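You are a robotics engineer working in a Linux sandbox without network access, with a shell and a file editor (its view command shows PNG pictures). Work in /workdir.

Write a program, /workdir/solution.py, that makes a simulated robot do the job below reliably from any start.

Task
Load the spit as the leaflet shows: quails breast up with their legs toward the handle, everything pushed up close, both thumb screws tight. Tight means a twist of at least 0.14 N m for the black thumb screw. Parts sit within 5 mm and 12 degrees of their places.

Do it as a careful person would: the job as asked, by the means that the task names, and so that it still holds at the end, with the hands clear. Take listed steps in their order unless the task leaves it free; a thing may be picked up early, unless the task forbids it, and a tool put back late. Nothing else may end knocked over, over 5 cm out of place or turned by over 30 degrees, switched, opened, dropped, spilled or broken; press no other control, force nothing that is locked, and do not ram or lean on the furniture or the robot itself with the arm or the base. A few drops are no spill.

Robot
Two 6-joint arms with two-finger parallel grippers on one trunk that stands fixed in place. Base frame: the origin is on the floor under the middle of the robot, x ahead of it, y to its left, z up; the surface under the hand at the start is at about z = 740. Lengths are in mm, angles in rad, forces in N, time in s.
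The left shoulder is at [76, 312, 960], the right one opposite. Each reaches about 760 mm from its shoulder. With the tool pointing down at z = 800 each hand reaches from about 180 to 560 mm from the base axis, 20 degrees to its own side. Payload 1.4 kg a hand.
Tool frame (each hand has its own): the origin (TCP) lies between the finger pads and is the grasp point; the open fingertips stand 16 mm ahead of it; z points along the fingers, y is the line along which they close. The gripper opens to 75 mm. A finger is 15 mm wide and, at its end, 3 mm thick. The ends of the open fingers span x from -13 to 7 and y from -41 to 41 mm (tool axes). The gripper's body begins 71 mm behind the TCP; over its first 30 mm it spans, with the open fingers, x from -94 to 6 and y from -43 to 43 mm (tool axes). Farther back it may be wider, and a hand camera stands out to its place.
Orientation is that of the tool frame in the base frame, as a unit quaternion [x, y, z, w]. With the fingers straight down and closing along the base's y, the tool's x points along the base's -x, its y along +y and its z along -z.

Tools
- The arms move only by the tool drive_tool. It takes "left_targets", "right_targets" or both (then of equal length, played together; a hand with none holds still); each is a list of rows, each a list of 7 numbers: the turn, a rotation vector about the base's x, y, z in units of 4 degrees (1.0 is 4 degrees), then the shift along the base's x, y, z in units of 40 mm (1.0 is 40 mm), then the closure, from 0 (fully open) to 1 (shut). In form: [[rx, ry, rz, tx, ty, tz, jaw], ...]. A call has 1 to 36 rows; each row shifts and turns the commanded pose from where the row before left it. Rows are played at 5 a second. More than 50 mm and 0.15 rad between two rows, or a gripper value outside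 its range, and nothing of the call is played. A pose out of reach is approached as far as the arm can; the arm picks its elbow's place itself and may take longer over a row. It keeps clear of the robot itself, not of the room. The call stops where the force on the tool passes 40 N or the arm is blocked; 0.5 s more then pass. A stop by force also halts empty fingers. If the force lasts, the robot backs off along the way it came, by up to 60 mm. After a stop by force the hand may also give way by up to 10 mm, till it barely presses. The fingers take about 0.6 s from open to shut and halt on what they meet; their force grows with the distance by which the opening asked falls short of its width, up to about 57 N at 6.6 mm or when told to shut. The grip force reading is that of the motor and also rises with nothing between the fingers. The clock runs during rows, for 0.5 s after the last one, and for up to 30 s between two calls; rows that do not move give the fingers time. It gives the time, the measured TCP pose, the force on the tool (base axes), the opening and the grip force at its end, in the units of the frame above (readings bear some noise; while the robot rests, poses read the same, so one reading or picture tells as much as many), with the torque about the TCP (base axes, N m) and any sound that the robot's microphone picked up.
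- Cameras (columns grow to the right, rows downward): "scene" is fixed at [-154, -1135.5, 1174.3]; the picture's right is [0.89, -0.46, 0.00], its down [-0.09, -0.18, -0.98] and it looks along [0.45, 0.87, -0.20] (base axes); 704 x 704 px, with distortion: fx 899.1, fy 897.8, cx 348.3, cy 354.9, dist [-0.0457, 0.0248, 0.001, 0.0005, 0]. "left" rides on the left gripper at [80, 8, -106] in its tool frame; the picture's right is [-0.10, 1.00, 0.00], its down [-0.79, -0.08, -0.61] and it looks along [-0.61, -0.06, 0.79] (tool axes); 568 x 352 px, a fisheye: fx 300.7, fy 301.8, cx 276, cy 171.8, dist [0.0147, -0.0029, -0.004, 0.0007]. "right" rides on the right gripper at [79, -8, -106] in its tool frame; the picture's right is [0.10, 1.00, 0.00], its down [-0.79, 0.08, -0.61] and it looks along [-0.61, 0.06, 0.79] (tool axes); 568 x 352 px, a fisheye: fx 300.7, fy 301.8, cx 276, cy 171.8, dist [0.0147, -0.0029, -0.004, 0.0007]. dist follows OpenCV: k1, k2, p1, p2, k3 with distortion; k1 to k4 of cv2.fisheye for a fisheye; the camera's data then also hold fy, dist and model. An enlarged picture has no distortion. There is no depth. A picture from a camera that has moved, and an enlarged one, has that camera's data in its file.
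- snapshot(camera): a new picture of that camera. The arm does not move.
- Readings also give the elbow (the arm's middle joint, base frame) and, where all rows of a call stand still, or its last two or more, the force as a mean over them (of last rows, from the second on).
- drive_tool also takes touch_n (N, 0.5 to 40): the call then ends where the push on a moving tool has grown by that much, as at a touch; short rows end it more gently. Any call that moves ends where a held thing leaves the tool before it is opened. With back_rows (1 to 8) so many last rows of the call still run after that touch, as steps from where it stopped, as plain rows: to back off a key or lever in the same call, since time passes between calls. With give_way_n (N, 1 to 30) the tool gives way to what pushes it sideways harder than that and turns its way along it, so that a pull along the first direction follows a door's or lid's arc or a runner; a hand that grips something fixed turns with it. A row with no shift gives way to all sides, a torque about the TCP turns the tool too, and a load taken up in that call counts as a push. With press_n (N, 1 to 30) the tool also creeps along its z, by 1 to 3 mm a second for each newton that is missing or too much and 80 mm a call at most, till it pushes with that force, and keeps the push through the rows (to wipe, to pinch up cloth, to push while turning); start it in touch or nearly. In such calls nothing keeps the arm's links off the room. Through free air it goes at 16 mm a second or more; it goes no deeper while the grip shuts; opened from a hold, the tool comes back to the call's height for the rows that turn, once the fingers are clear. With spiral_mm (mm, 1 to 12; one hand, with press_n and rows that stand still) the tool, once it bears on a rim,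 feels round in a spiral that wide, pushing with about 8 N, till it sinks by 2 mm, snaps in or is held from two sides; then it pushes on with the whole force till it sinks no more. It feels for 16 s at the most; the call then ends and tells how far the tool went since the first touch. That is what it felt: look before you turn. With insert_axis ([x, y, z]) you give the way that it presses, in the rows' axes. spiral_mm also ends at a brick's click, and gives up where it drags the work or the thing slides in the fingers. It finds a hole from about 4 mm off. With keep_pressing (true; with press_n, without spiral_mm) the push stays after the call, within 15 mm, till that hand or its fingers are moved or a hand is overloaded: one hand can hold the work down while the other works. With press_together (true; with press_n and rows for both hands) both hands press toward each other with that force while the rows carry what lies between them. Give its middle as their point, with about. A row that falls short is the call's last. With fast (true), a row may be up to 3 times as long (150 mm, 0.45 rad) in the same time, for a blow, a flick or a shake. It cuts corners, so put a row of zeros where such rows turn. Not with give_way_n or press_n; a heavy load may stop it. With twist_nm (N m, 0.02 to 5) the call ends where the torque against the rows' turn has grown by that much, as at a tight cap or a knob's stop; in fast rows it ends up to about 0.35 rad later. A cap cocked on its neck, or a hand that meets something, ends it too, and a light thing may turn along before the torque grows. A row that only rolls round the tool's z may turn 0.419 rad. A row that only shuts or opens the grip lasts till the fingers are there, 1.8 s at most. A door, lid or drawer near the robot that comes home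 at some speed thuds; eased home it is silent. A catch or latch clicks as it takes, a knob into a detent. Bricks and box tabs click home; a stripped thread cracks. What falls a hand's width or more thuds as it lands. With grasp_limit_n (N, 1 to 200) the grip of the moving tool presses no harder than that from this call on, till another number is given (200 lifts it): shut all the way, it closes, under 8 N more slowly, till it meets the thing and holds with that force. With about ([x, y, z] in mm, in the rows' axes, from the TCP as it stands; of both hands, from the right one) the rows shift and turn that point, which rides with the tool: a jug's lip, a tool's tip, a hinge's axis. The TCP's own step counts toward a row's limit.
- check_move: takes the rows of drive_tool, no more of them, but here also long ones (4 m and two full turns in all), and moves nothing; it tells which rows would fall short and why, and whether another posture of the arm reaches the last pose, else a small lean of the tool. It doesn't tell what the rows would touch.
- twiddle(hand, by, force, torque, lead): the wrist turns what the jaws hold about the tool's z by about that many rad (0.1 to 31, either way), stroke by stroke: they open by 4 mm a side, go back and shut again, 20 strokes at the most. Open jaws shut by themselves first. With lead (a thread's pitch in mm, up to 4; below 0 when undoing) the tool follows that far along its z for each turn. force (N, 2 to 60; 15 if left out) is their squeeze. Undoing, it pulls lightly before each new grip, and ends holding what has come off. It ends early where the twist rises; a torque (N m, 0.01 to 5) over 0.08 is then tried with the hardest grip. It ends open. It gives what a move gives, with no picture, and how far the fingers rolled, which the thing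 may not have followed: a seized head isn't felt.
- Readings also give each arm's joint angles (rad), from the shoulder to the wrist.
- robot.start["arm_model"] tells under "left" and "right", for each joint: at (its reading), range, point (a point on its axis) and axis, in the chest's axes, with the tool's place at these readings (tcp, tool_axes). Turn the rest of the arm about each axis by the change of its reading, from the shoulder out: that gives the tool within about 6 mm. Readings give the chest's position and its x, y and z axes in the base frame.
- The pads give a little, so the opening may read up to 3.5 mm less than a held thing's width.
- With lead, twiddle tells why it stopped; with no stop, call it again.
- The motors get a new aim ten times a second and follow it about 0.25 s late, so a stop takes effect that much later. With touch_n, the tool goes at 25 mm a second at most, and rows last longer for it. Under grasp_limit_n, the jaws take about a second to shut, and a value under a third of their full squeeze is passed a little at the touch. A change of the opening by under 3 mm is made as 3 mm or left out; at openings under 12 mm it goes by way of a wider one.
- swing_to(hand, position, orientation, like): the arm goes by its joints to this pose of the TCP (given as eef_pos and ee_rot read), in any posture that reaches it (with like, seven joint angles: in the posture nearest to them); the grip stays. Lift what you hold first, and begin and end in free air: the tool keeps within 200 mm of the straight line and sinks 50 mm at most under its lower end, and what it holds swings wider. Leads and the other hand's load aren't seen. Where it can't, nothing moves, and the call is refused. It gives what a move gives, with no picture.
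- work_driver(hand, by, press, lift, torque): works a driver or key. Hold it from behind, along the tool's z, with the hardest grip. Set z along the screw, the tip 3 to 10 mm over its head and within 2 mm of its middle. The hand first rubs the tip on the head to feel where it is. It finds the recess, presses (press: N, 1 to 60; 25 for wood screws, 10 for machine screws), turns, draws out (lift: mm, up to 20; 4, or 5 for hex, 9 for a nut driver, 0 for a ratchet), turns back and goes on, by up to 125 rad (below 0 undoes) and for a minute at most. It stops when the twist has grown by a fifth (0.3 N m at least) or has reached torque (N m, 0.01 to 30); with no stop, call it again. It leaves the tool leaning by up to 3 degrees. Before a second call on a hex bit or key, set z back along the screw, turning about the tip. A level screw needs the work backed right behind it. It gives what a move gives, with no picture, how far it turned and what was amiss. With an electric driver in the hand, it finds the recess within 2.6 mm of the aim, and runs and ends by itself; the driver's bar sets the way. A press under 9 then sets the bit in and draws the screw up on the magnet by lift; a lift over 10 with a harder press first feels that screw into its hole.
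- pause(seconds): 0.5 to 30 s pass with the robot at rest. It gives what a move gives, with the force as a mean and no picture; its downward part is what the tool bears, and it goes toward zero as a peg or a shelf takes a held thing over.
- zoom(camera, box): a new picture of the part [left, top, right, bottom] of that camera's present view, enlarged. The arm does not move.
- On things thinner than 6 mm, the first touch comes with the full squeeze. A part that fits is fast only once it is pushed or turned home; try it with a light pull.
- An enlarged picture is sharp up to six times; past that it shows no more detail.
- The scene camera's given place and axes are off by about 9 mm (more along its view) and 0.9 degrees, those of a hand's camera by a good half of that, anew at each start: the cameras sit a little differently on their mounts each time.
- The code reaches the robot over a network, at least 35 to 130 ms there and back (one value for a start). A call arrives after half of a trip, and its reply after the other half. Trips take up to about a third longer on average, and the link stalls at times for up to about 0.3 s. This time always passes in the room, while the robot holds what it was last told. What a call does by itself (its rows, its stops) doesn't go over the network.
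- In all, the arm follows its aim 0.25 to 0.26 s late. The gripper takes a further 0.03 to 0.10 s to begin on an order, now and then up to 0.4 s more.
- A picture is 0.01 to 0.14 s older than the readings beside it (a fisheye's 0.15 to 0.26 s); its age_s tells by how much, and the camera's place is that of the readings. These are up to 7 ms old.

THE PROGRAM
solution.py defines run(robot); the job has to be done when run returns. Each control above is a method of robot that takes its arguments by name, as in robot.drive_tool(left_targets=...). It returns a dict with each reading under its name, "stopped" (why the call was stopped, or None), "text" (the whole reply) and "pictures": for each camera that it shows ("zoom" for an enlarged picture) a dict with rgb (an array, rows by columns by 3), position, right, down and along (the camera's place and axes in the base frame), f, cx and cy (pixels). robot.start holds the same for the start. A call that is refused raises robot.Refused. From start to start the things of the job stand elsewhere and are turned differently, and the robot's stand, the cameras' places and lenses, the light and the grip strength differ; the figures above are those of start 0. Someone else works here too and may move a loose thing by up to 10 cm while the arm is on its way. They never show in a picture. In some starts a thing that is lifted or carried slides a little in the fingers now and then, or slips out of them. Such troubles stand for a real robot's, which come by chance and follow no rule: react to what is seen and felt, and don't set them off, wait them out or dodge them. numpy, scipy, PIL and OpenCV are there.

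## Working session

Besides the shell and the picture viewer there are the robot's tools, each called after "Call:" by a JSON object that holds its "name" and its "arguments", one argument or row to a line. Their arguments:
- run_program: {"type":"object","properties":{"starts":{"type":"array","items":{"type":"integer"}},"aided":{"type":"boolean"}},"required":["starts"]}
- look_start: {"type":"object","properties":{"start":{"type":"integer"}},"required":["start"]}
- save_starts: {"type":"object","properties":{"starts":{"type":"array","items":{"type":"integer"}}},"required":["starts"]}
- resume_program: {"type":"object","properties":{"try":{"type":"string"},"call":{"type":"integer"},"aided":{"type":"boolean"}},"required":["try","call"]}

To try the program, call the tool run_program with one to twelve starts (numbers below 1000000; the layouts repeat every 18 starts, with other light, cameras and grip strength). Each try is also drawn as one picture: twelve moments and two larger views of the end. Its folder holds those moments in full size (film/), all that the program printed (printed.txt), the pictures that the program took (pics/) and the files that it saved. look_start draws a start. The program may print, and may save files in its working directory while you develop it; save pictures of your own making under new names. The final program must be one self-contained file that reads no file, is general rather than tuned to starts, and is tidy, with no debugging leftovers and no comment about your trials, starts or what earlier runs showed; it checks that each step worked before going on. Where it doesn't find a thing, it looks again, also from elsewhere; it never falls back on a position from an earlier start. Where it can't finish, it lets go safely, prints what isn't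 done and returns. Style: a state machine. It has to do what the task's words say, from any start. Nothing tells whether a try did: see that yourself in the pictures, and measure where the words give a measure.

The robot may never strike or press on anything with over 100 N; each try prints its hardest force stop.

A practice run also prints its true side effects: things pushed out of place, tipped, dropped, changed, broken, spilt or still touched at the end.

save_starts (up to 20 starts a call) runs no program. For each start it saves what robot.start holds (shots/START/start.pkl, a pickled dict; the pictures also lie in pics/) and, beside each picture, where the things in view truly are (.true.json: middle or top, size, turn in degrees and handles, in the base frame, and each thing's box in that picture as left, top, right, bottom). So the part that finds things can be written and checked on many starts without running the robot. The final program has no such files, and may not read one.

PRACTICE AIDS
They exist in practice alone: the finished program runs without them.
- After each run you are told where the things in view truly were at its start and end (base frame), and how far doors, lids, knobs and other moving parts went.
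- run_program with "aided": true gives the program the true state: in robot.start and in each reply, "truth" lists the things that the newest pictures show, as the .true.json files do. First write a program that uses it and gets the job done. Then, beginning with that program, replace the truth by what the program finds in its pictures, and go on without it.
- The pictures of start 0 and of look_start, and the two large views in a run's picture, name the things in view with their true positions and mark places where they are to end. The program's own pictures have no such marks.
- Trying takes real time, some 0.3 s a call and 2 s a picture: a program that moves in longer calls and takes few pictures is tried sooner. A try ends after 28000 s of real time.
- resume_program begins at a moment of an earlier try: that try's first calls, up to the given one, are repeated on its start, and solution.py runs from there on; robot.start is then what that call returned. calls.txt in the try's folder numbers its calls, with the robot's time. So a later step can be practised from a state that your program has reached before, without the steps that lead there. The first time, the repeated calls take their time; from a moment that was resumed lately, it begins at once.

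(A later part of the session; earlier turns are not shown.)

```bash
cd /workdir && cat src/h_plans.py src/i_hands.py
```

```text
# ---------------------------------------------------------------------------
# Choosing grips
# ---------------------------------------------------------------------------
Mount = collections.namedtuple("Mount", "arm grip flip")
Mount.__doc__ = """A grip in the part's frame with which an arm can put it on the spit, turned by flip."""
Lay = collections.namedtuple("Lay", "cost rest T")
Lay.__doc__ = """A pose above the origin from which a part, when it is let go, tips into a rest."""
Take = collections.namedtuple("Take", "cost arm grip lays")
Take.__doc__ = """A grip for moving a part on the table, and the lays that it allows."""
Drag = collections.namedtuple("Drag", "cost arm tool shift")
Drag.__doc__ = """A pose of the shut fingers on top of a part, and the shift by which they draw it along the table."""


def grip_cost(world, arm, T, option, skip):
    """How awkward a grip on a thing at T is; infinite if it cannot be done."""
    tool = T @ option.T
    q = arm.reach(tool, 0.08)
    if q is None or tool[2, 2] > -0.33 or arm.reach(backed(tool, APPROACH), 0.08) is None:
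        return np.inf
    opening = min(option.width + option.spare, FULL_OPENING)
    pieces = hand_at(tool, opening)
    low = min(piece.low[2] for piece in pieces) - TABLE
    pieces += [finger for width in np.arange(option.width, -1, -28) for finger in hand_at(tool, width)[:2]]
    gap = world.gap(pieces + hand_at(tool, 0)[:1], skip, 10.0) if low > 1.8 else low
    for distance in (APPROACH, APPROACH / 2):
        gap = world.gap(hand_at(backed(tool, distance), opening), skip, gap) if gap > 2.0 else gap
    if gap <= 2.0:
        return np.inf
    return (option.cost + 0.15 * norm(q - READY) + 0.2 * (10 - gap) + 0.1 * max(6 - low, 0)
            + 1.5 * max(0.9 - q[2] + ELBOW_BEND, 0) + 2 * world.failures_near(tool))


def best_mount(world, thing, T, mounts):
    """The cheapest of the mounts by which the thing can be taken at T, after its cost."""
    options = [(grip_cost(world, mount.arm, T, mount.grip, (thing,)), mount) for mount in mounts]
    return min(options, key=lambda option: option[0], default=(np.inf, None))


def ways_to_lay(name, rests):
    kind = kind_of(name)
    angles = {"handle": (0.2,), "bearing": (0.2, 0.38), "quail": (0.3, 0.55)}.get(name, (0.25, 0.45))
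    axes = {"handle": [EX], "bearing": [EY], "quail": [EX]}.get(name, [EX, EY])
    tips = [np.zeros(3)] + [way * angle * axis for way in (1, -1) for angle in angles for axis in axes]
    lays = []
    for rest, alike, tip in itertools.product(rests, kind.alike, tips):
        T = turned(rest @ alike, tip, rest[:3, 3])
        rise = np.subtract(*(apply(level, kind.shape.corners)[:, 2].min() for level in (rest, T)))
        lays.append(Lay(1.5 * norm(tip), rest, shifted(T, rise * EZ)))
    return lays


def tilt_cost(tilt):
    return np.where(tilt < 1.22, 0.3 * tilt + 0.5 * tilt ** 2, np.inf)


@functools.cache
def hand_corners(opening):
    return np.concatenate([apply(piece.T, piece.shape.corners) for piece in hand_at(np.eye(4), opening)])


def lean_costs(heights, tool, opening, room):
    """How awkwardly a hand at a pose in a part's frame leans, for each row that gives heights above the table."""
    low = (apply(tool, hand_corners(round(opening))) @ heights[:, :3].T + heights[:, 3]).min(0)
    return np.where(low > room, tilt_cost(np.arccos(np.clip(-heights[:, :3] @ tool[:3, 2], -1, 1))), np.inf)


def fitted_grips(thing, hold, R, cost, spare=11.0):
    """Yields the grips with the tool's axes R whose pads both bear on the hold, the deepest first."""
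    middle = apply(thing.T, hold.middle)
    x, y, z = ((apply(thing.T, thing.shape.points) - middle) @ R).T
    own = np.abs(y) < hold.width / 2 + 8
    for depth in (9, 6.5, 4, 2, 0, -2, -4, -6)[2 * (thing.name == "handle"):]:
        back, thick = (np.interp(depth - z, (0, 27, 49, 60), values) for values in ((-7, -34, -67, -96), (3, 8, 15, 21)))
        swept = (z < depth + 1.5) & (x < 6.5) & (x > back - 2)
        borne = y[own & (z < depth - 2.5) & (x < 3.5) & (x > back + 1)]
        if not len(borne) or min(borne.max(), -borne.min()) < (0.46 * hold.width - 0.4 if hold.round else 0.4 * hold.width):
            return
        width, centre = np.ptp(y[swept & own]), (y[swept & own].max() + y[swept & own].min()) / 2
        tool = pose(R, middle + R @ (-2, centre, depth - 16))
        if width < min(FULL_OPENING - spare, hold.width + 4 if hold.round else np.inf) \
                and (np.abs(y - centre) - thick > (width + spare) / 2 + 2)[swept & ~own].all() \
                and apply(tool, hand_corners(round(width + spare)))[:, 2].min() > TABLE + 2.5:
            yield Grip(inverse(thing.T) @ tool, width, cost + 0.06 * max(4 - depth, 0), spare, max(width - hold.width, 0))


def downward_directions(*flatter):
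    for tilt in np.r_[np.arange(8) * 0.17, flatter]:
        count = max(1, int(np.sin(tilt) * 30))
        for azimuth in np.arange(count) * 2 * np.pi / count:
            yield np.array([np.sin(tilt) * np.cos(azimuth), np.sin(tilt) * np.sin(azimuth), -np.cos(tilt)])


def ways_to_take(world, arms, thing, rests):
    """Yields grips for moving a part, good ones first, with which it can be laid in one of the rests."""
    lays, options, spins = ways_to_lay(thing.name, rests), [], np.arange(24)[:, None] * np.pi / 12
    heights, tipping = np.array([lay.T[2] for lay in lays]), np.array([lay.cost for lay in lays])
    into, now = inverse(thing.T), thing.T[2:3] - (0, 0, 0, TABLE)
    for hold, z in itertools.product(kind_of(thing.name).holds, downward_directions()):
        axis = thing.T[:3, :3] @ hold.axis
        across = unit(np.cross(z, axis + 1e-3 * EY))
        closings = across * np.cos(spins) + np.cross(z, across) * np.sin(spins)
        askew = (np.arcsin if hold.round else np.arccos)(np.minimum(np.abs(closings @ axis), 1))
        for k in np.flatnonzero(askew < (0.45 if hold.round or thing.name == "quail" else 0.8)):
            tool = pose(np.c_[np.cross(closings[k], z), closings[k], z], apply(thing.T, hold.middle) - 16 * z)
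            leans = lean_costs(np.r_[now, heights], into @ tool, hold.width + 11, -3.0)
            lean = max(leans[0], (leans[1:] + tipping).min())
            options.append((hold.cost + 2.5 * askew[k] + 0.5 * abs(closings[k, 2]) + lean, hold, tool))
    for cost, hold, tool in sorted((option for option in options if np.isfinite(option[0])), key=lambda option: option[0]):
        able = [arm for arm in arms if arm.reach(tool, 0.06) is not None]
        for option in fitted_grips(thing, hold, tool[:3, :3], cost) if able else ():
            costs = lean_costs(heights, option.T, option.width + option.spare, 2.5) + tipping
            fitting = [lays[k] for k in np.argsort(costs)[:4] if np.isfinite(costs[k])]
            if fitting:
                takes = [Take(grip_cost(world, arm, thing.T, option, (thing,)), arm, option, fitting) for arm in able]
                yield from (take for take in takes if np.isfinite(take.cost))
                break


def best_takes(world, arms, thing, rests):
    return sorted(itertools.islice(ways_to_take(world, arms, thing, rests), 24), key=lambda take: take.cost)[:8]


def takes_in_the_open(arms, thing):
    """The best grips for righting a toppled part if it lay on a bare table, turned this way or that."""
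    poses = [pose(turn(yaw * EZ) @ thing.T[:3, :3], (420, 100, thing.place[2])) for yaw in np.arange(3) * 2.1]
    return [take for T in poses for take in best_takes(World(), arms, Thing(thing.name, thing.shape, T), next_rests(thing))[:2]]


def ways_to_drag(world, arms, thing, outward):
    """Yields ways to drag a part outward along the table; one that would roll, only along its axis."""
    points, options = apply(thing.T, thing.shape.points), []
    tips = np.array([(x, y, 16) for x in (-5, 6.5) for y in (-3, 3)])
    ways = [turn(angle * EZ) @ outward for angle in (0, 0.4, -0.4, 0.8, -0.8, 1.2, -1.2, 1.5, -1.5)]
    if thing.name in ("bearing", "handle") and abs(thing.T[2, 0]) < 0.5:
        ways = [way for way in ways if abs(way @ thing.T[:3, 0]) > 0.75]
    offsets = np.outer((0, -20, 20, -38, 38), thing.T[:3, 0]) if thing.name == "handle" else np.outer((0, 6), outward)
    for spot in thing.place + offsets if ways else ():
        spot[2] = points[norm((points - spot)[:, :2]) < 12, 2].max(initial=spot[2])
        for z, spin in itertools.product(downward_directions(1.27, 1.35), np.arange(20) * np.pi / 10):
            R = turn(spin * z) @ axes_from(EY, z)
            ends = tips @ R.T
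            edge = np.r_[ends.mean(0)[:2] - 5 * z[:2], ends[:, 2].min()]
            options.append((0.05 * norm((spot - thing.place)[:2]) + 0.5 * z @ outward, pose(R, spot - edge)))
    for cost, tool in sorted(options, key=lambda option: option[0]):
        able = [arm for arm in arms if arm.reach(tool, 0.12) is not None]
        if not able or min(piece.low[2] for piece in hand_at(tool, 0)) < TABLE + 8:
            continue
        gap = world.gap(hand_at(shifted(tool, 7 * EZ), 0) + hand_at(shifted(tool, -5 * EZ), 0), (thing,), 8.0)
        for way, length in itertools.product(ways, (90, 60, 35)) if gap > 3 else ():
            shift = length * way
            able_too = [arm for arm in able if arm.reach(shifted(tool, shift), 0.1) is not None]
            if able_too and all(world.gap(hand_at(shifted(tool, share * shift), 0) +
                                          [Thing("", thing.shape, shifted(thing.T, share * shift))], (thing,), 4.0) > 3
                                for share in np.linspace(1, 0, length // 12, endpoint=False)):
                yield Drag(cost + 0.3 * (8 - gap) - 0.04 * shift @ outward + 2 * world.failures_near(tool),
                           able_too[0], tool, shift)
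                break


def free_places(world, thing, rest, near):
    """Yields level poses at which a part lies free on the table, first those near a point and not before a far part."""
    far = [other.place[:2] for other in world.named(*PARTS)
           if other is not thing and other.place[0] > 550 and other.low[2] < TABLE + 15]
    for x, y in sorted(itertools.product(range(260, 631, 35), range(-515, 516, 35)),
                       key=lambda spot: norm(spot - near) + 150 * any(norm(spot - place) < 150 for place in far)):
        for yaw in np.arange(12) * np.pi / 6 if cv2.pointPolygonTest(world.border, (x, y), True) > 55 else ():
            place = pose(turn(yaw * EZ), (x, y, TABLE))
            if world.gap([Thing("", thing.shape, place @ rest)], (thing,), 20.0) >= 20:
                yield place


def plan_transfer(world, later, takes, thing, mounts):
    """One of the takes, and a pose to let go at, from which the thing comes to lie where a mount can take it.

    later is the world as it will be by then."""
    best, least = (np.inf, None, None), min(take.cost + take.grip.cost for take in takes)
    handy = np.array([400, 150 * np.mean([mount.arm.side for mount in mounts])])
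    for count, place in enumerate(free_places(later, thing, takes[0].lays[0].rest, handy)):
        if best[0] < least + 2 + 0.004 * count:
            break
        afterwards = {}
        for take, lay in ((take, lay) for take in takes for lay in take.lays):
            if id(lay.rest) not in afterwards:
                afterwards[id(lay.rest)] = min(best_mount(later, thing, place @ lay.rest, mounts)[0], 8.0)
            cost = afterwards[id(lay.rest)] + take.cost + lay.cost
            if cost + take.grip.cost < best[0]:
                cost += grip_cost(world, take.arm, place @ lay.T, take.grip, (thing,))
                best = min(best, (cost, take, place @ lay.T), key=lambda entry: entry[0])
    if best[1] is None:
        raise Trouble("there is no place to lay the %s" % thing.name)
    return best[1:]


# ---------------------------------------------------------------------------
# Handling parts
# ---------------------------------------------------------------------------
class Hands:
    """Taking, checking and putting down parts. upset: the kinds of part that may lie any way up."""

    def __init__(self, robot):
        self.arms = left, right = Arm(robot, "left", 1), Arm(robot, "right", -1)
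        left.partner, right.partner = right, left
        self.world = World()
        self.upset = {"screw"}

    def use(self, arm, opening=None):
        """Gets the other arm out of the way and sets the fingers."""
        if norm(arm.partner.q - PARKED) > 0.2:
            self.world.travel(arm.partner, PARKED)
        if opening is not None and abs(opening - arm.opening) > 1:
            arm.set_fingers(opening, grasp_limit_n=20)

    def nearest_arm(self, point):
        return self.arms[0 if point[1] > 0 else 1]

    def go(self, arm, tool):
        q = arm.reach(tool, 0.04)
        if q is None:
            raise Trouble("the %s arm does not reach where it has to go" % arm.name)
        self.world.travel(arm, q)

    def close_views(self, point, size, count, target=(), arm=None, wishes=None):
        """Enlarged views of a point from several sides."""
        arm, views = arm or self.nearest_arm(point), []
        self.use(arm, FULL_OPENING)
        for wish in wishes or [None] * count:
            lines = [unit(point - view.eye) for view in views]
            self.world.travel(arm, self.world.viewpoint(arm, point, target, lines, wish=wish))
            views.append(arm.zoom(point, size))
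        return views

    def views_of(self, thing, count):
        views = self.close_views(thing.place, view_size(thing), count, [thing])
        return self.world.screen(views, thing.place, view_size(thing) / 2, [thing])

    def observe(self, thing, count=2):
        """Measures a part that lies on the table."""
        views = self.views_of(thing, count)
        T, found = locate(thing.name, swung(thing.T, EZ, (0, -0.12, 0.12, -0.25, 0.25)), grid([12, 12, 6]), views,
                          lying(thing.name, is_toppled(thing)))
        if found < kind_of(thing.name).sure + 0.1:
            found, T = max((found, T), fit_at_spot(thing.name, np.r_[thing.place[:2], TABLE], views, True),
                           key=lambda result: result[0])
        if thing.name == "quail" or (thing.name == "handle" and wrong_way_round(T, views)):
            other = locate(thing.name, swung(T @ HALF_TURN, EZ, (0, -0.12, 0.12)), grid([16, 16, 4]), views,
                           lying(thing.name, is_toppled(thing)))
            T, found = other if thing.name == "handle" or other[1] > found + 0.06 else (T, found)
        if found < kind_of(thing.name).sure:
            raise Missing("the %s is not where it was" % thing.name)
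        error = T[2, 3] - settled(thing.name, T)[2, 3]
        thing.put(shifted(T, -0.6 * error * EZ * (abs(error) < 8 and thing.name not in ("quail", "screw"))))

    def take(self, arm, thing, option, look=True):
        """Shuts the fingers on a part, after a last look at it from close by."""
        kind, T = kind_of(thing.name), thing.T
        self.use(arm, min(option.width + option.spare, FULL_OPENING))
        self.go(arm, backed(T @ option.T, APPROACH))
        if look:
            views = self.world.screen([arm.zoom(thing.place, view_size(thing))], thing.place, 50, [thing])
            sight = unit(thing.place - views[0].eye)
            level = unit(np.cross(sight, EZ))
            other = np.cross(level, sight) * [2.2, 2.2, 1]  # The part's height is known better than its place.
            shifts = grid([7, 7, 0], 1.0) @ [level, other / (other @ np.cross(level, sight)), sight]
            T, found = locate(thing.name, swung(T, EZ, (0, -0.08, 0.08)), shifts, views, (0.03, 0.03, 0.05, 1.5, 1.5, 1.2))
            if found < 0.85 * kind.sure:
                raise Missing("the %s is not where it was" % thing.name)
        goal = T @ option.T
        arm.glide(backed(goal, 12))
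        arm.settle(backed(goal, 12), 1.8, 2, [goal[:3, 2]])
        arm.glide(goal, 5)
        if arm.settle(goal, 1.2, 3) > 3 and arm.settle(goal, 2.0, 3) > 4:
            raise self.world.failure(goal, "the fingers do not get round the %s" % thing.name)
        grasp, slack = inverse(T) @ arm.tool, 10.5 if thing.name == "quail" else 2.5
        arm.set_fingers(0, grasp_limit_n=kind.squeeze)
        if not -slack - option.give < arm.width - option.width < slack:
            raise self.world.failure(goal, "the fingers did not get hold of the %s" % thing.name)
        arm.held, arm.grasp, arm.held_width, arm.taken_at = thing, grasp, arm.width, None

    def lift(self, arm, thing, option):
        """Takes a part and raises it, or draws it out where there is no room above."""
        self.take(arm, thing, option)
        back = -APPROACH * arm.tool[:3, 2]

        def room(shift):
            pieces = [piece for share in (0.5, 1) for piece in hand_at(shifted(arm.tool, share * shift), arm.width)]
            return self.world.gap(pieces + [Thing("", thing.shape, shifted(arm.held_pose, shift))], (thing,), 4.0)

        arm.taken_at = arm.tool, max((24 * EZ, 14 * EZ + back / 2, back), key=room)
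        arm.withdraw(arm.taken_at[1])

    def drag(self, arm, thing, tool, shift):
        """Draws a part along the table under the tips of the shut fingers."""
        above, push = shifted(tool, 6 * EZ), np.r_[0, 0, 0, -3 * EZ]
        self.use(arm, 0)
        self.go(arm, above)
        if arm.settle(above, 1.5, 3) > 5:
            raise self.world.failure(tool, "the fingers do not get over the %s" % thing.name)
        if arm.slide(above, -EZ, 13, 2.0, 5) > 11.5:
            raise self.world.failure(tool, "the fingers do not touch the %s" % thing.name)
        start = arm.tool
        arm.follow([arm.q], load=push)
        arm.glide(shifted(start, shift), 8, load=push)
        thing.put(shifted(thing.T, difference(arm.tool, start)[3:] * [1, 1, 0]))
        arm.follow([arm.q], load=np.zeros(6))
        arm.withdraw(10 * EZ)

    def view_of_hold(self, arm, centre=(0, 0, 0)):
        """An enlarged view of the held part, round a point in its frame."""
        thing, place = arm.held, apply(arm.held_pose, centre)
        return self.world.screen([arm.zoom(place, view_size(thing) + 25)], place, 50, [thing, *self.world.named("rod")])[0]

    def check_hold(self, arm, centre=(0, 0, 0)):
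        """Measures how the held part sits in the fingers; returns the view."""
        view, name = self.view_of_hold(arm, centre), arm.held.name
        tool, soft, sure = arm.tool, name == "quail", kind_of(name).sure
        tips = apply(tool, (0, 0, 8))
        guesses = swung(arm.held_pose, tool[:3, 2], (0, -0.1, 0.1, -0.2, 0.2) if soft else (0,), tips)
        spread = (0.05, 0.06, 0.08, 3, 3, 3) if soft else (0.05, 0.05, 0.05, 1.5, 1.5, 1.5)
        T, found = locate(name, guesses, grid([4, 6, 0] if soft else [2, 0, 2], 1.0) @ tool[:3, :3].T, [view], spread)
        if found < sure + 0.1 and not soft:
            guesses = swung(arm.held_pose, tool[:3, 1], np.arange(-4, 5) * 0.1, tips)
            wider = locate(name, guesses, grid([9, 3, 6], 1.5) @ tool[:3, :3].T, [view], spread)
            T, found = wider if wider[1] > found + 0.06 else (T, found)
        if found < (0.95 if soft else 0.6) * sure:
            raise Trouble("the %s does not sit in the fingers as it should" % name)
        arm.grasp = inverse(T) @ tool
        return view

    def let_go(self, arm, spare):
        """Opens the fingers, at first only so far that the part settles between them, and draws the hand back."""
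        thing, width = arm.held, arm.width
        arm.relax()
        thing.put(arm.held_pose)
        arm.held = None
        if spare > 10:
            arm.set_fingers(width + 4.5)
        arm.set_fingers(min(width + spare, FULL_OPENING))
        arm.withdraw(-35 * arm.tool[:3, 2])

    def put_down(self, arm, tool, way_out=22 * EZ, doubt=0.0):
        """Brings the hand to about a pose, against way_out, until its load touches the table; then lets go."""
        thing, out = arm.held, unit(way_out)
        tool = shifted(tool, max(TABLE - 3 - apply(tool @ inverse(arm.grasp), thing.shape.corners)[:, 2].min(), 0) * EZ)
        self.go(arm, shifted(tool, way_out))
        start = shifted(tool, (7 + doubt) * out)
        arm.glide(start)
        arm.settle(start, 2.0, 1)
        arm.slide(start, -out, 9 + doubt, 1.0, 5)
        self.let_go(arm, 10)
        thing.put(settled(thing.name, thing.T))
```

```bash
cd /workdir && cat src/l_screws.py src/m_job.py
```

```text
# ---------------------------------------------------------------------------
# The thumb screws
# ---------------------------------------------------------------------------
LEAD_IN, THREAD_TRAVEL, PITCH = 3.5, 4.7, 0.8
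TIGHT_HEIGHT = BOSS_TOP + SCREW_REACH - LEAD_IN - THREAD_TRAVEL
TWIST = 0.25  # N m, well over the 0.14 that count as tight
AZIMUTHS = np.arange(-16, 16) * np.pi / 16


class Screwer(Loader):
    """Standing the thumb screws in the end forks' bosses and turning them tight."""

    def screw_mounts(self, world, fork):
        kind, mounts = kind_of("screw"), []
        for arm, option in itertools.product(self.arms, kind.mounts):
            if self.best_azimuth(world, arm, fork, option)[0] < 4:
                mounts += [Mount(arm, option._replace(T=inverse(flip) @ option.T), flip) for flip in kind.alike]
        return mounts

    def best_azimuth(self, world, arm, fork, option):
        """The cost of standing a screw in the fork's boss from the best side, and that side."""
        knob, skip = apply(fork.T, (0, 0, BOSS_TOP + SCREW_REACH)), (fork, arm.held)
        low, high = ([grip_cost(world, arm, standing(knob + lift * EZ, azimuth), option, skip) for azimuth in AZIMUTHS]
                     for lift in (-LEAD_IN, 16))
        costs = np.maximum(low, np.maximum(np.roll(high, 2), np.roll(high, -2)))
        return costs.min(), AZIMUTHS[costs.argmin()]

    def find_boss(self, fork, arm, views, screws, spread):
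        """The top of an end fork's boss, from views taken by the hand that held its screw at the poses in screws."""
        for view, T in zip(self.world.screen(views, fork.place, 40, [fork, arm.held]), screws):
            view.screens.append(Thing("screw", SCREW, T))
        T, found = locate(fork.name, [fork.T], grid([4, 2, 2], 1.0) @ fork.T[:3, :3].T, views, spread)
        if found < 0.3:
            raise Trouble("the end fork's boss is not seen")
        return apply(T, BOSS_TOP * EZ)

    def hover(self, arm, fork, flip):
        """Looks at the boss from three sides; returns the tool's pose that has the held screw's tip on its top."""
        cost, azimuth = self.best_azimuth(self.world, arm, fork, Grip(flip @ arm.grasp, arm.width, 0))
        if not np.isfinite(cost):
            raise Trouble("the screw is not held well for the boss")
        top, views, screws = apply(fork.T, BOSS_TOP * EZ), [], []
        for swing in (0.4, -0.4, 0.0):
            self.go(arm, standing(top + (SCREW_REACH + 16) * EZ, azimuth + swing) @ flip @ arm.grasp)
            views.append(arm.zoom(top, 80))
            screws.append(arm.held_pose)
        top = self.find_boss(fork, arm, views, screws, (0.05, 0.01, 0.05, 3, 2, 2))
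        self.check_hold(arm, SCREW_REACH * EX)
        return standing(top + SCREW_REACH * EZ, azimuth) @ flip @ arm.grasp

    def insert(self, arm, fork, flip):
        """Feels for the hole with the held screw; tells whether the screw stands in it.

        The hand's camera tells well how far to the side the hole lies, so the tip seeks along the line of sight."""
        aim = self.hover(arm, fork, flip)
        tip, top = apply(inverse(arm.grasp), SCREW_REACH * EX), apply(aim @ inverse(arm.grasp), SCREW_REACH * EX)
        away = unit((top - (aim @ arm.mount)[:3, 3]) * [1, 1, 0])
        across, rims, sides = np.cross(EZ, away), [top[2]], [0.0]

        def depth():
            return np.percentile(rims, 60) - apply(arm.tool, tip)[2]

        for ahead in (0, -1.3, 1.3, 0, -2.6, 2.6, -0.7, 0.7):
            start = shifted(aim, (np.percentile(rims, 60) - top[2] + 3) * EZ + ahead * away + np.mean(sides[-3:]) * across)
            arm.glide(start, 5)
            arm.settle(start, 0.6, 5, [EZ])
            arm.slide(start, -EZ, LEAD_IN + 5, 1.5, 3)
            if 1.2 < depth() < LEAD_IN:
                arm.slide(arm.tool, -EZ, LEAD_IN + 2.5 - depth(), 3.0, 3)
            view = self.check_hold(arm, SCREW_REACH * EX)
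            seen = apply(arm.held_pose, SCREW_REACH * EX)
            miss = self.find_boss(fork, arm, [view], [arm.held_pose], (0.04, 0.01, 0.03, 2, 1.5, 2)) - seen
            sunk = miss @ np.cross(across, unit(view.eye - seen))
            if depth() > 2.2 and depth() + sunk > 4.6 and abs(miss @ across) < 1.8:
                return True
            rims.append(apply(arm.tool, tip)[2])
            sides.append((apply(arm.tool, tip) + miss - top) @ across)
            arm.glide(shifted(arm.tool, (3 + max(depth(), 0)) * EZ), 4)
        return False

    def measure_screw(self, screw, fork):
        """Looks at a screw in its boss and returns how deep its tip is in."""
        views = self.views_of(screw, 3)
        T, found = locate("screw", [screw.T], grid([12, 8, 6], 1.0) @ self.rod.T[:3, :3].T, views, (0.01, 0.1, 0.1, 3, 3, 3))
        if found < kind_of("screw").sure:
            raise Missing("the screw does not stand in its boss")
        screw.put(T)
        guess = shifted(fork.T, self.along * (self.along @ (apply(T, SCREW_REACH * EX) - fork.place)))
        self.world.screen(views, fork.place, 40, [fork])
        T, found = locate(fork.name, [guess], grid([4, 2, 2], 1.0) @ fork.T[:3, :3].T, views, (0.08, 0.02, 0.05, 3, 2, 2))
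        if found > 0.3:
            fork.put(T)
        return BOSS_TOP - apply(inverse(fork.T) @ screw.T, SCREW_REACH * EX)[2]

    def best_swing(self, screw, fork):
        """The arm, the grip and the azimuths of the longest clear stroke round the knob."""
        strokes = []
        for arm, tilt in itertools.product(self.arms, (0.15, 0.3, 0.5, 0.7, 0.9, 1.1)):
            option, run = knob_grip(tilt)._replace(spare=12), []
            for azimuth in np.r_[AZIMUTHS[::-1], AZIMUTHS[::-1] - 2 * np.pi]:
                T = standing(screw.place - 2 * EZ, azimuth)
                run = run + [azimuth] if grip_cost(self.world, arm, T, option, (screw, fork)) < 3 else []
                strokes.append((min(len(run), 15) - 4 * tilt, len(strokes), arm, option, run[-15:]))
        _, _, arm, option, run = max(strokes)
        if len(run) < 4:
            raise Trouble("no hand can turn the screw")
        return arm, option, run[0], run[-1]

    def turn_knob(self, screw, fork, undo=False):
        """Turns a screw stroke by stroke until it twice holds against the twist, or undoes it by one stroke.

        While it turns, the hand bears toward the stand, so that it does not draw the fork away from its seat."""
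        arm, option, first, last = self.best_swing(screw, fork)
        first, last = (last, first) if undo else (first, last)
        knob, middle, travel, held_up = screw.place - 1.5 * self.along, (first + last) / 2, 0.0, []

        def arc(start, end, step, bias=0.0):
            path = [arm.reach(standing(knob - bias * self.along, start + (end - start) * share) @ option.T, 0.0)
                    for share in eased(abs(end - start) / step)]
            return [q for q in path if q is not None]

        def azimuth():
            y = arm.tool[:3, 1]
            return middle + (np.arctan2(-y[0], y[1]) - middle + np.pi) % (2 * np.pi) - np.pi

        self.use(arm, option.width + option.spare)
        self.go(arm, backed(standing(knob, first) @ option.T, APPROACH))
        arm.glide(standing(knob, first) @ option.T, 8)
        for _ in range(60):
            if arm.settle(standing(knob, first) @ option.T, 1.0, 4, [EZ]) > 3.5:
                raise self.world.failure(standing(knob, first) @ option.T, "the fingers do not get round the knob")
            arm.set_fingers(0, grasp_limit_n=float(np.clip(30 + 10 * (travel - THREAD_TRAVEL - 1), 30, 50)))
            if abs(arm.width + 1 - option.width) > 3:
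                raise Trouble("the fingers missed the screw's knob")
            end, step = (max(last, first - 0.8), 0.05) if any(held_up[-3:]) else (last, 0.1)
            arm.follow(arc(first, end, step, 4.0) + arc(end, end, step), np.zeros(6), twist_nm=1.0 if undo else TWIST)
            held_up.append("torque grew" in (arm.stopped or ""))
            travel += PITCH * (first - azimuth()) / (2 * np.pi)
            knob[2] = max(screw.place[2] - travel, min(screw.place[2], fork.place[2] + TIGHT_HEIGHT))
            arm.set_fingers(option.width + option.spare)
            arm.keep_in_step()
            if sum(held_up[-4:]) == 2 or undo:
                break
            arm.follow(arc(azimuth(), first, 0.125))
        screw.put(pose(screw.T[:3, :3], np.r_[screw.place[:2], knob[2]]))
        arm.withdraw(-35 * arm.tool[:3, 2])
        return sum(held_up[-4:]) == 2


# ---------------------------------------------------------------------------
# The job as a state machine: each state is a method that returns the next state
# ---------------------------------------------------------------------------
class Job(Screwer):
    def __init__(self, robot):
        super().__init__(robot)
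        self.views = self.part = self.arm = self.flip = self.seats = None
        self.robot, self.screws, self.counts, self.lean = robot, [], collections.Counter(), 0.0

    @property
    def step(self):
        return LEAFLET_STEPS[len(self.loaded)] if len(self.loaded) < len(LEAFLET_STEPS) else None

    @property
    def fork(self):
        """The end fork that gets the next screw."""
        return [thing for thing in self.loaded if thing.name == "end fork"][len(self.screws)]

    def loose(self, *names):
        return [thing for thing in self.world.named(*names) if thing not in self.loaded + self.screws]

    def finished_world(self):
        world = copy.copy(self.world)
        world.things = world.things + [Thing(step.name, kind_of(step.name).shape, self.slot(step.seat) @ step.flip)
                                       for step in LEAFLET_STEPS[len(self.loaded):]]
        return world

    def mounts_for(self, name):
        """The grips for the next part of a kind."""
        if name == "screw":
            world = self.finished_world()
            forks = [thing for thing in world.named("end fork") if thing.low[2] > TABLE + 40]
            return self.screw_mounts(world, max(forks, key=lambda fork: fork.place[1] * (-1 if self.screws else 1)))
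        return self.rod_mounts(next(step for step in LEAFLET_STEPS[len(self.loaded):] if step.name == name))

    def ways_to_move(self, thing, mounts):
        """Grips for carrying a part, the grips for it afterwards, and a way to drag it if carrying is awkward.

        A toppled part that is hard to right where it lies is first taken into the open as it is."""
        takes = best_takes(self.world, self.arms, thing, next_rests(thing))
        if is_toppled(thing) and (not takes or takes[0].cost > 3.5):
            later = takes_in_the_open(self.arms, thing)
            if later and (not takes or takes[0].cost > min(take.cost for take in later) + 1.2):
                rest = settled(thing.name, thing.T)
                plain = best_takes(self.world, self.arms, thing, [pose(rest[:3, :3], (rest[2, 3] - TABLE) * EZ)])
                if plain and (not takes or plain[0].cost < takes[0].cost - 1):
                    takes, mounts = plain, [Mount(arm, take.grip, None) for take in later for arm in self.arms]
        if takes and (takes[0].cost < 4.5 + 1.5 * self.counts[thing, "dragged"] or thing.name in ("quail", "end fork")):
            return takes, mounts, None
        outward = -self.rod.T[:3, 1]
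        drags = itertools.islice(ways_to_drag(self.world, self.arms, thing, outward), 20)
        return takes, mounts, min((drag for drag in drags if not takes or drag.shift @ outward > 30),
                                  key=lambda drag: drag.cost, default=None)

    def transfer(self, thing, mounts):
        """Lays a part where, and how, it can be taken for the spit, or at least drags it nearer; then looks at it."""
        takes, mounts, drag = self.ways_to_move(thing, mounts)
        if drag:
            before = thing.T
            self.counts[thing, "dragged"] += 1
            self.drag(drag.arm, thing, drag.tool, drag.shift)
            places = [thing.T, before, between(before, thing.T, 0.5)]
        elif takes:
            take, T = plan_transfer(self.world, self.finished_world(), takes, thing, mounts)
            self.lift(take.arm, thing, take.grip)
            self.put_down(take.arm, T @ take.arm.grasp)
            places = [thing.T]
        else:
            return self.make_room(thing)
        for T in places:
            thing.put(T)
            with contextlib.suppress(Missing):
                return self.observe(thing)
        raise Missing("the %s is not where it was put" % thing.name)

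    def make_room(self, thing):
        """Moves a neighbour that keeps the hands from a part."""
        for other in sorted(self.loose(*PARTS), key=lambda other: norm(other.place - thing.place))[1:4]:
            self.world.things.remove(other)
            helps = any(self.ways_to_move(thing, None)[::2])
            self.world.things.append(other)
            if helps and any(self.ways_to_move(other, None)[::2]):
                self.part = other
                self.observe(other)
                self.transfer(other, self.mounts_for(other.name))
                self.part = thing
                return
        raise Trouble("no hand gets at the %s" % thing.name)

    def gets_shut_in(self, thing):
        """Whether the loaded spit would put a part out of reach."""
        if thing.name == "bearing" or thing.gap(Thing("", ROD, shifted(self.rod.T, -60 * EZ)), 110.0) >= 110:
            return False
        later = self.finished_world()
        return best_mount(later, thing, thing.T, self.mounts_for(thing.name))[0] > 3 and \
            not any(take.cost < 2.7 for take in best_takes(later, self.arms, thing, next_rests(thing)))

    def on_spit(self, T):
        """Whether the part at work, at T, is on the rod or, for a screw, in its boss."""
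        if self.part.name == "screw":
            return self.step is None and norm(apply(T, (SCREW_REACH - 4) * EX) - apply(self.fork.T, BOSS_TOP * EZ)) < 15
        return self.off_rod(T) < 14 and self.station(T) < self.length - 10 - 12 * (self.part.name != "handle")

    def free_hands(self):
        """Leaves what a hand holds on the rod, or puts it back on the table, and draws the hand back."""
        for arm in self.arms:
            if not arm.in_step:
                arm.regain_aim()
            if arm.held and (not arm.taken_at or (self.step and self.on_spit(arm.held_pose))):
                self.let_go(arm, 12)
            elif arm.held:
                way_off = max(self.length + 70 - self.station(arm.held_pose), 1) * self.along
                arm.withdraw(way_off if self.off_rod(arm.held_pose) < 20 else 12 * EZ)
                self.world.bad_poses.append(arm.taken_at[0])
                self.put_down(arm, *arm.taken_at, doubt=10)
            elif self.world.arm_gap(arm, arm.q) < 10:
                arm.set_fingers(min(max(arm.opening, arm.width + 10), FULL_OPENING))
                arm.withdraw(-APPROACH * arm.tool[:3, 2])

    def set_level(self, quail):
        """Sets a loaded quail back on the middle of the rod."""
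        self.arm = self.regrip(quail, LEAFLET_STEPS[self.loaded.index(quail)], UNTURNED)
        self.leave_on_rod(self.arm, False)

    def sits_askew(self, thing):
        """Whether a second look confirms that a part does not sit level."""
        if not self.sits_level(thing):
            self.measure_on_rod([thing], 8)
        return not self.sits_level(thing)

    def count(self, what, limit):
        """Counts how often something is tried at the present step."""
        key = what, len(self.loaded), len(self.screws)
        self.counts[key] += 1
        if self.counts[key] > limit:
            raise Stuck("too many tries to " + what)
        return self.counts[key]

    def enter(self, state):
        """Runs one state and returns the next."""
        try:
            try:
                return getattr(self, state)()
            except (Trouble, self.robot.Refused) as trouble:
                print("Trouble in state %s: %s" % (state, trouble))
                self.count("recover", 12)
                return "recover"
        except Stuck as reason:
            print("Giving up:", reason)
            return "give_up"

    # -- states
    def survey(self):
        self.views = self.look_round()
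        return "find_parts"

    def find_parts(self):
        self.take_stock(self.chart_table(self.views), trusting=True)
        self.views = None
        self.level()
        return "gauge"

    def gauge(self):
        self.measure_rod()
        return "search" if self.lacking() else "clear"

    def search(self):
        """Looks for the lacking parts all over the table and, for the part at work, on the spit."""
        self.look_again()
        if self.step and self.flip is not None and self.part.name == self.step.name and self.part.name in self.lacking():
            self.part = Thing(self.part.name, self.part.shape, self.slot(self.length - 25))
            self.seek_on_rod(self.part, self.step, self.flip)
            self.world.things.append(self.part)
            return "inspect"
        if self.step is None and self.lacking():
            self.part = Thing("screw", SCREW, standing(apply(self.fork.T, (TIGHT_HEIGHT + 2) * EZ), 0.0))
            self.measure_screw(self.part, self.fork)
            self.world.things.append(self.part)
            return "turn_screw"
        if self.lacking():
            self.upset.update(self.lacking())
            raise Missing("not found: " + ", ".join(self.lacking()))
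        return "clear"

    def clear(self):
        """Moves a part that the loaded spit would put out of reach, the nearest first."""
        for thing in sorted(self.loose(*PARTS), key=lambda thing: thing.place[0]) if self.step else ():
            if self.counts[thing] < 8 and self.gets_shut_in(thing) and \
                    (self.counts[thing] < 3 or any(self.ways_to_move(thing, None)[::2])):
                self.part = thing
                self.counts[thing] += 1
                self.observe(thing)
                self.transfer(thing, self.mounts_for(thing.name))
                return "clear"
        return "fetch"

    def fetch(self):
        """Takes the next part with a grip that will do for the spit."""
        if len(self.screws) == 2:
            return "finish"
        name = self.step.name if self.step else "screw"
        mounts = self.mounts_for(name)
        if not mounts:
            raise Trouble("no hand can bring the %s to the spit" % name)
        self.part = part = min(self.loose(name), key=lambda thing: min(best_mount(self.world, thing, thing.T, mounts)[0], 5))
        self.observe(part)
        for patience in (3.5, 4.0, 4.5, 6.0, np.inf, np.inf, np.inf):
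            cost, mount = best_mount(self.world, part, part.T, mounts)
            if cost < patience:
                self.arm, self.flip, self.lean = mount.arm, mount.flip, 0.0
                self.lift(self.arm, part, mount.grip)
                self.check_hold(self.arm)
                moved = difference(inverse(self.arm.grasp), inverse(mount.grip.T))
                if self.step and (norm(moved[:3]) > 0.3 or norm(moved[3:]) > (14 if name == "quail" else 7)):
                    raise Trouble("the %s sits askew in the fingers" % name)
                return "mount" if self.step else "set_screw"
            self.transfer(part, mounts)
        raise Trouble("the %s does not come to lie within reach" % name)

    def mount(self):
        self.thread(self.arm, self.step, self.flip)
        return "advance"

    def advance(self):
        """Takes the held part as far along the rod as this hand can."""
        step, arm = self.step, self.arm
        arrives = seated = self.carry(arm, step, self.flip)
        if arrives and step.entry:
            apart = 1.8 if self.count("get the tines into the quail", 8) % 2 else 3.4
            offsets = self.lean + apart * np.array([0, 1, -1])
            seated = self.spike(arm, step, offsets) if step.name == "quail" else self.stab(arm, step, self.flip, offsets)
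            if not seated:
                self.draw_back(arm, step, self.flip)
        self.leave_on_rod(arm, seated)
        if step.name in ("quail", "handle") or arrives != seated:
            return "inspect"
        return "change_hands" if step.entry and not arrives else "push"

    def change_hands(self):
        self.count("take the part along the rod", 12)
        self.arm = self.regrip(self.part, self.step, self.flip)
        return "advance"

    def back_off(self):
        """Draws back a part whose tines, or the tines before it, have gone wrong."""
        step, (s, aside) = self.step, self.on_rod(self.part.T)[:2, 3]
        self.count("draw the part back", 4)
        self.lean = -1.5 * np.sign(aside) * (step.name == "quail")
        self.arm = self.regrip(self.part, step, self.flip, self.seat(step) + step.entry + 12 - s)
        self.draw_back(self.arm, step, self.flip)
        self.leave_on_rod(self.arm, False)
        return "inspect"

    def push(self):
        self.push_home(self.part, self.step, self.flip, min(2 + 3 * self.count("push the part home", 10), 14))
        return "inspect"

    def inspect(self):
        """Looks where the part sits on the rod and decides what it still needs."""
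        step, part, soft = self.step, self.part, self.step.name == "quail"
        before = self.loaded[-1:] if self.station(part.T) < step.seat + 60 and step.name != "handle" else []
        self.measure_on_rod(before + [part])
        if before and self.sits_askew(before[0]):
            self.count("level the quail", 4)
            self.set_level(before[0])
            return "inspect"
        s, level = self.station(part.T), self.sits_level(part)
        gap = s - self.seat(step)
        tries = self.count("seat the part", 12) if gap < max(step.entry - 4, 8) else 0
        if level and gap < 2.2 + 0.35 * tries and (s < step.seat + 4.5 or soft or tries > 2):
            self.loaded.append(part)
            return "clear" if self.step else "review"
        if step.entry and tries and gap > (4 if soft else 10) and (not level or tries % 3 == 0):
            return "back_off"
        return "change_hands" if soft or (step.entry and gap > 12) else "push"

    def review(self):
        """Before the screws lock the forks: do all the quails still sit level?"""
        self.seats = {thing: self.station(thing.T) for thing in self.loaded}
        for quail in self.loaded[6:1:-2]:
            self.measure_on_rod([quail], 8)
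            while self.sits_askew(quail):
                self.count("level the quail", 6)
                self.set_level(quail)
                self.measure_on_rod([quail], 8)
        return "fetch"

    def set_screw(self):
        if not any(self.insert(self.arm, self.fork, self.flip) for _ in range(3)):
            raise Trouble("the screw does not go into the boss")
        self.let_go(self.arm, 14)
        return "turn_screw"

    def turn_screw(self):
        self.measure_screw(self.part, self.fork)
        if not self.turn_knob(self.part, self.fork):
            raise Trouble("the screw does not get tight")
        if self.measure_screw(self.part, self.fork) < LEAD_IN + THREAD_TRAVEL - 1.5:
            raise Trouble("the screw is not all the way in")
        return "close_up"

    def close_up(self):
        """If the turning has drawn the parts apart, pushes them up again; with the screw undone, if its fork has moved."""
        handle, tries = self.loaded[-1], self.count("close up the parts", 20)
        self.measure_on_rod([handle])
        if self.station(handle.T) < self.seats[handle] + 2 or tries > 4:
            self.screws.append(self.part)
            return "fetch"
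        self.measure_on_rod([self.fork], 8)
        drawn = self.station(self.fork.T) - self.seats[self.fork]
        undo = drawn > 2.5 and tries < 4
        if undo:
            self.turn_knob(self.part, self.fork, undo=True)
            for thing in (self.part, self.fork):
                thing.put(shifted(thing.T, -drawn * self.along))
        self.push_home(handle, LEAFLET_STEPS[-1], UNTURNED, 8)
        return "turn_screw" if undo else "close_up"

    def recover(self):
        """After a trouble: frees the hands and finds out what has become of the part at work."""
        if self.rod is None or self.views:
            return "survey"
        self.free_hands()
        part = self.part
        if self.length is None:
            return "gauge"
        if part not in self.loose(*PARTS):
            return "search" if self.lacking() else "review" if part in self.loaded[8:] else "clear"
        with contextlib.suppress(Missing):
            if not self.on_spit(part.T):
                if part.low[2] > TABLE + 15:
                    part.put(settled(part.name, part.T))
                self.observe(part, 3)
                return "clear"
            if self.step:
                self.seek_on_rod(part, self.step, self.flip)
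                return "inspect"
            self.measure_screw(part, self.fork)
            return "turn_screw"
        self.world.things.remove(part)
        self.upset.add(part.name)
        self.look_near(part.place)
        return "search" if self.lacking() else "clear"

    def give_up(self):
        for attempt in (self.free_hands, self.lower_and_open, self.finish):
            with contextlib.suppress(Trouble, self.robot.Refused):
                attempt()
        left = [step.name for step in LEAFLET_STEPS[len(self.loaded):]] + ["thumb screw"] * (2 - len(self.screws))
        print("Not done:", ", ".join(left) or "drawing the hands back")

    def lower_and_open(self):
        for arm in self.arms:
            if arm.held:
                arm.slide(arm.tool, -EZ, arm.tool[2, 3] - TABLE, 2.0)
                self.let_go(arm, 12)

    def finish(self):
        for arm in self.arms:
            self.world.travel(arm, PARKED)


def run(robot):
    job, state = Job(robot), "survey"
    while state:
        state = job.enter(state)
```

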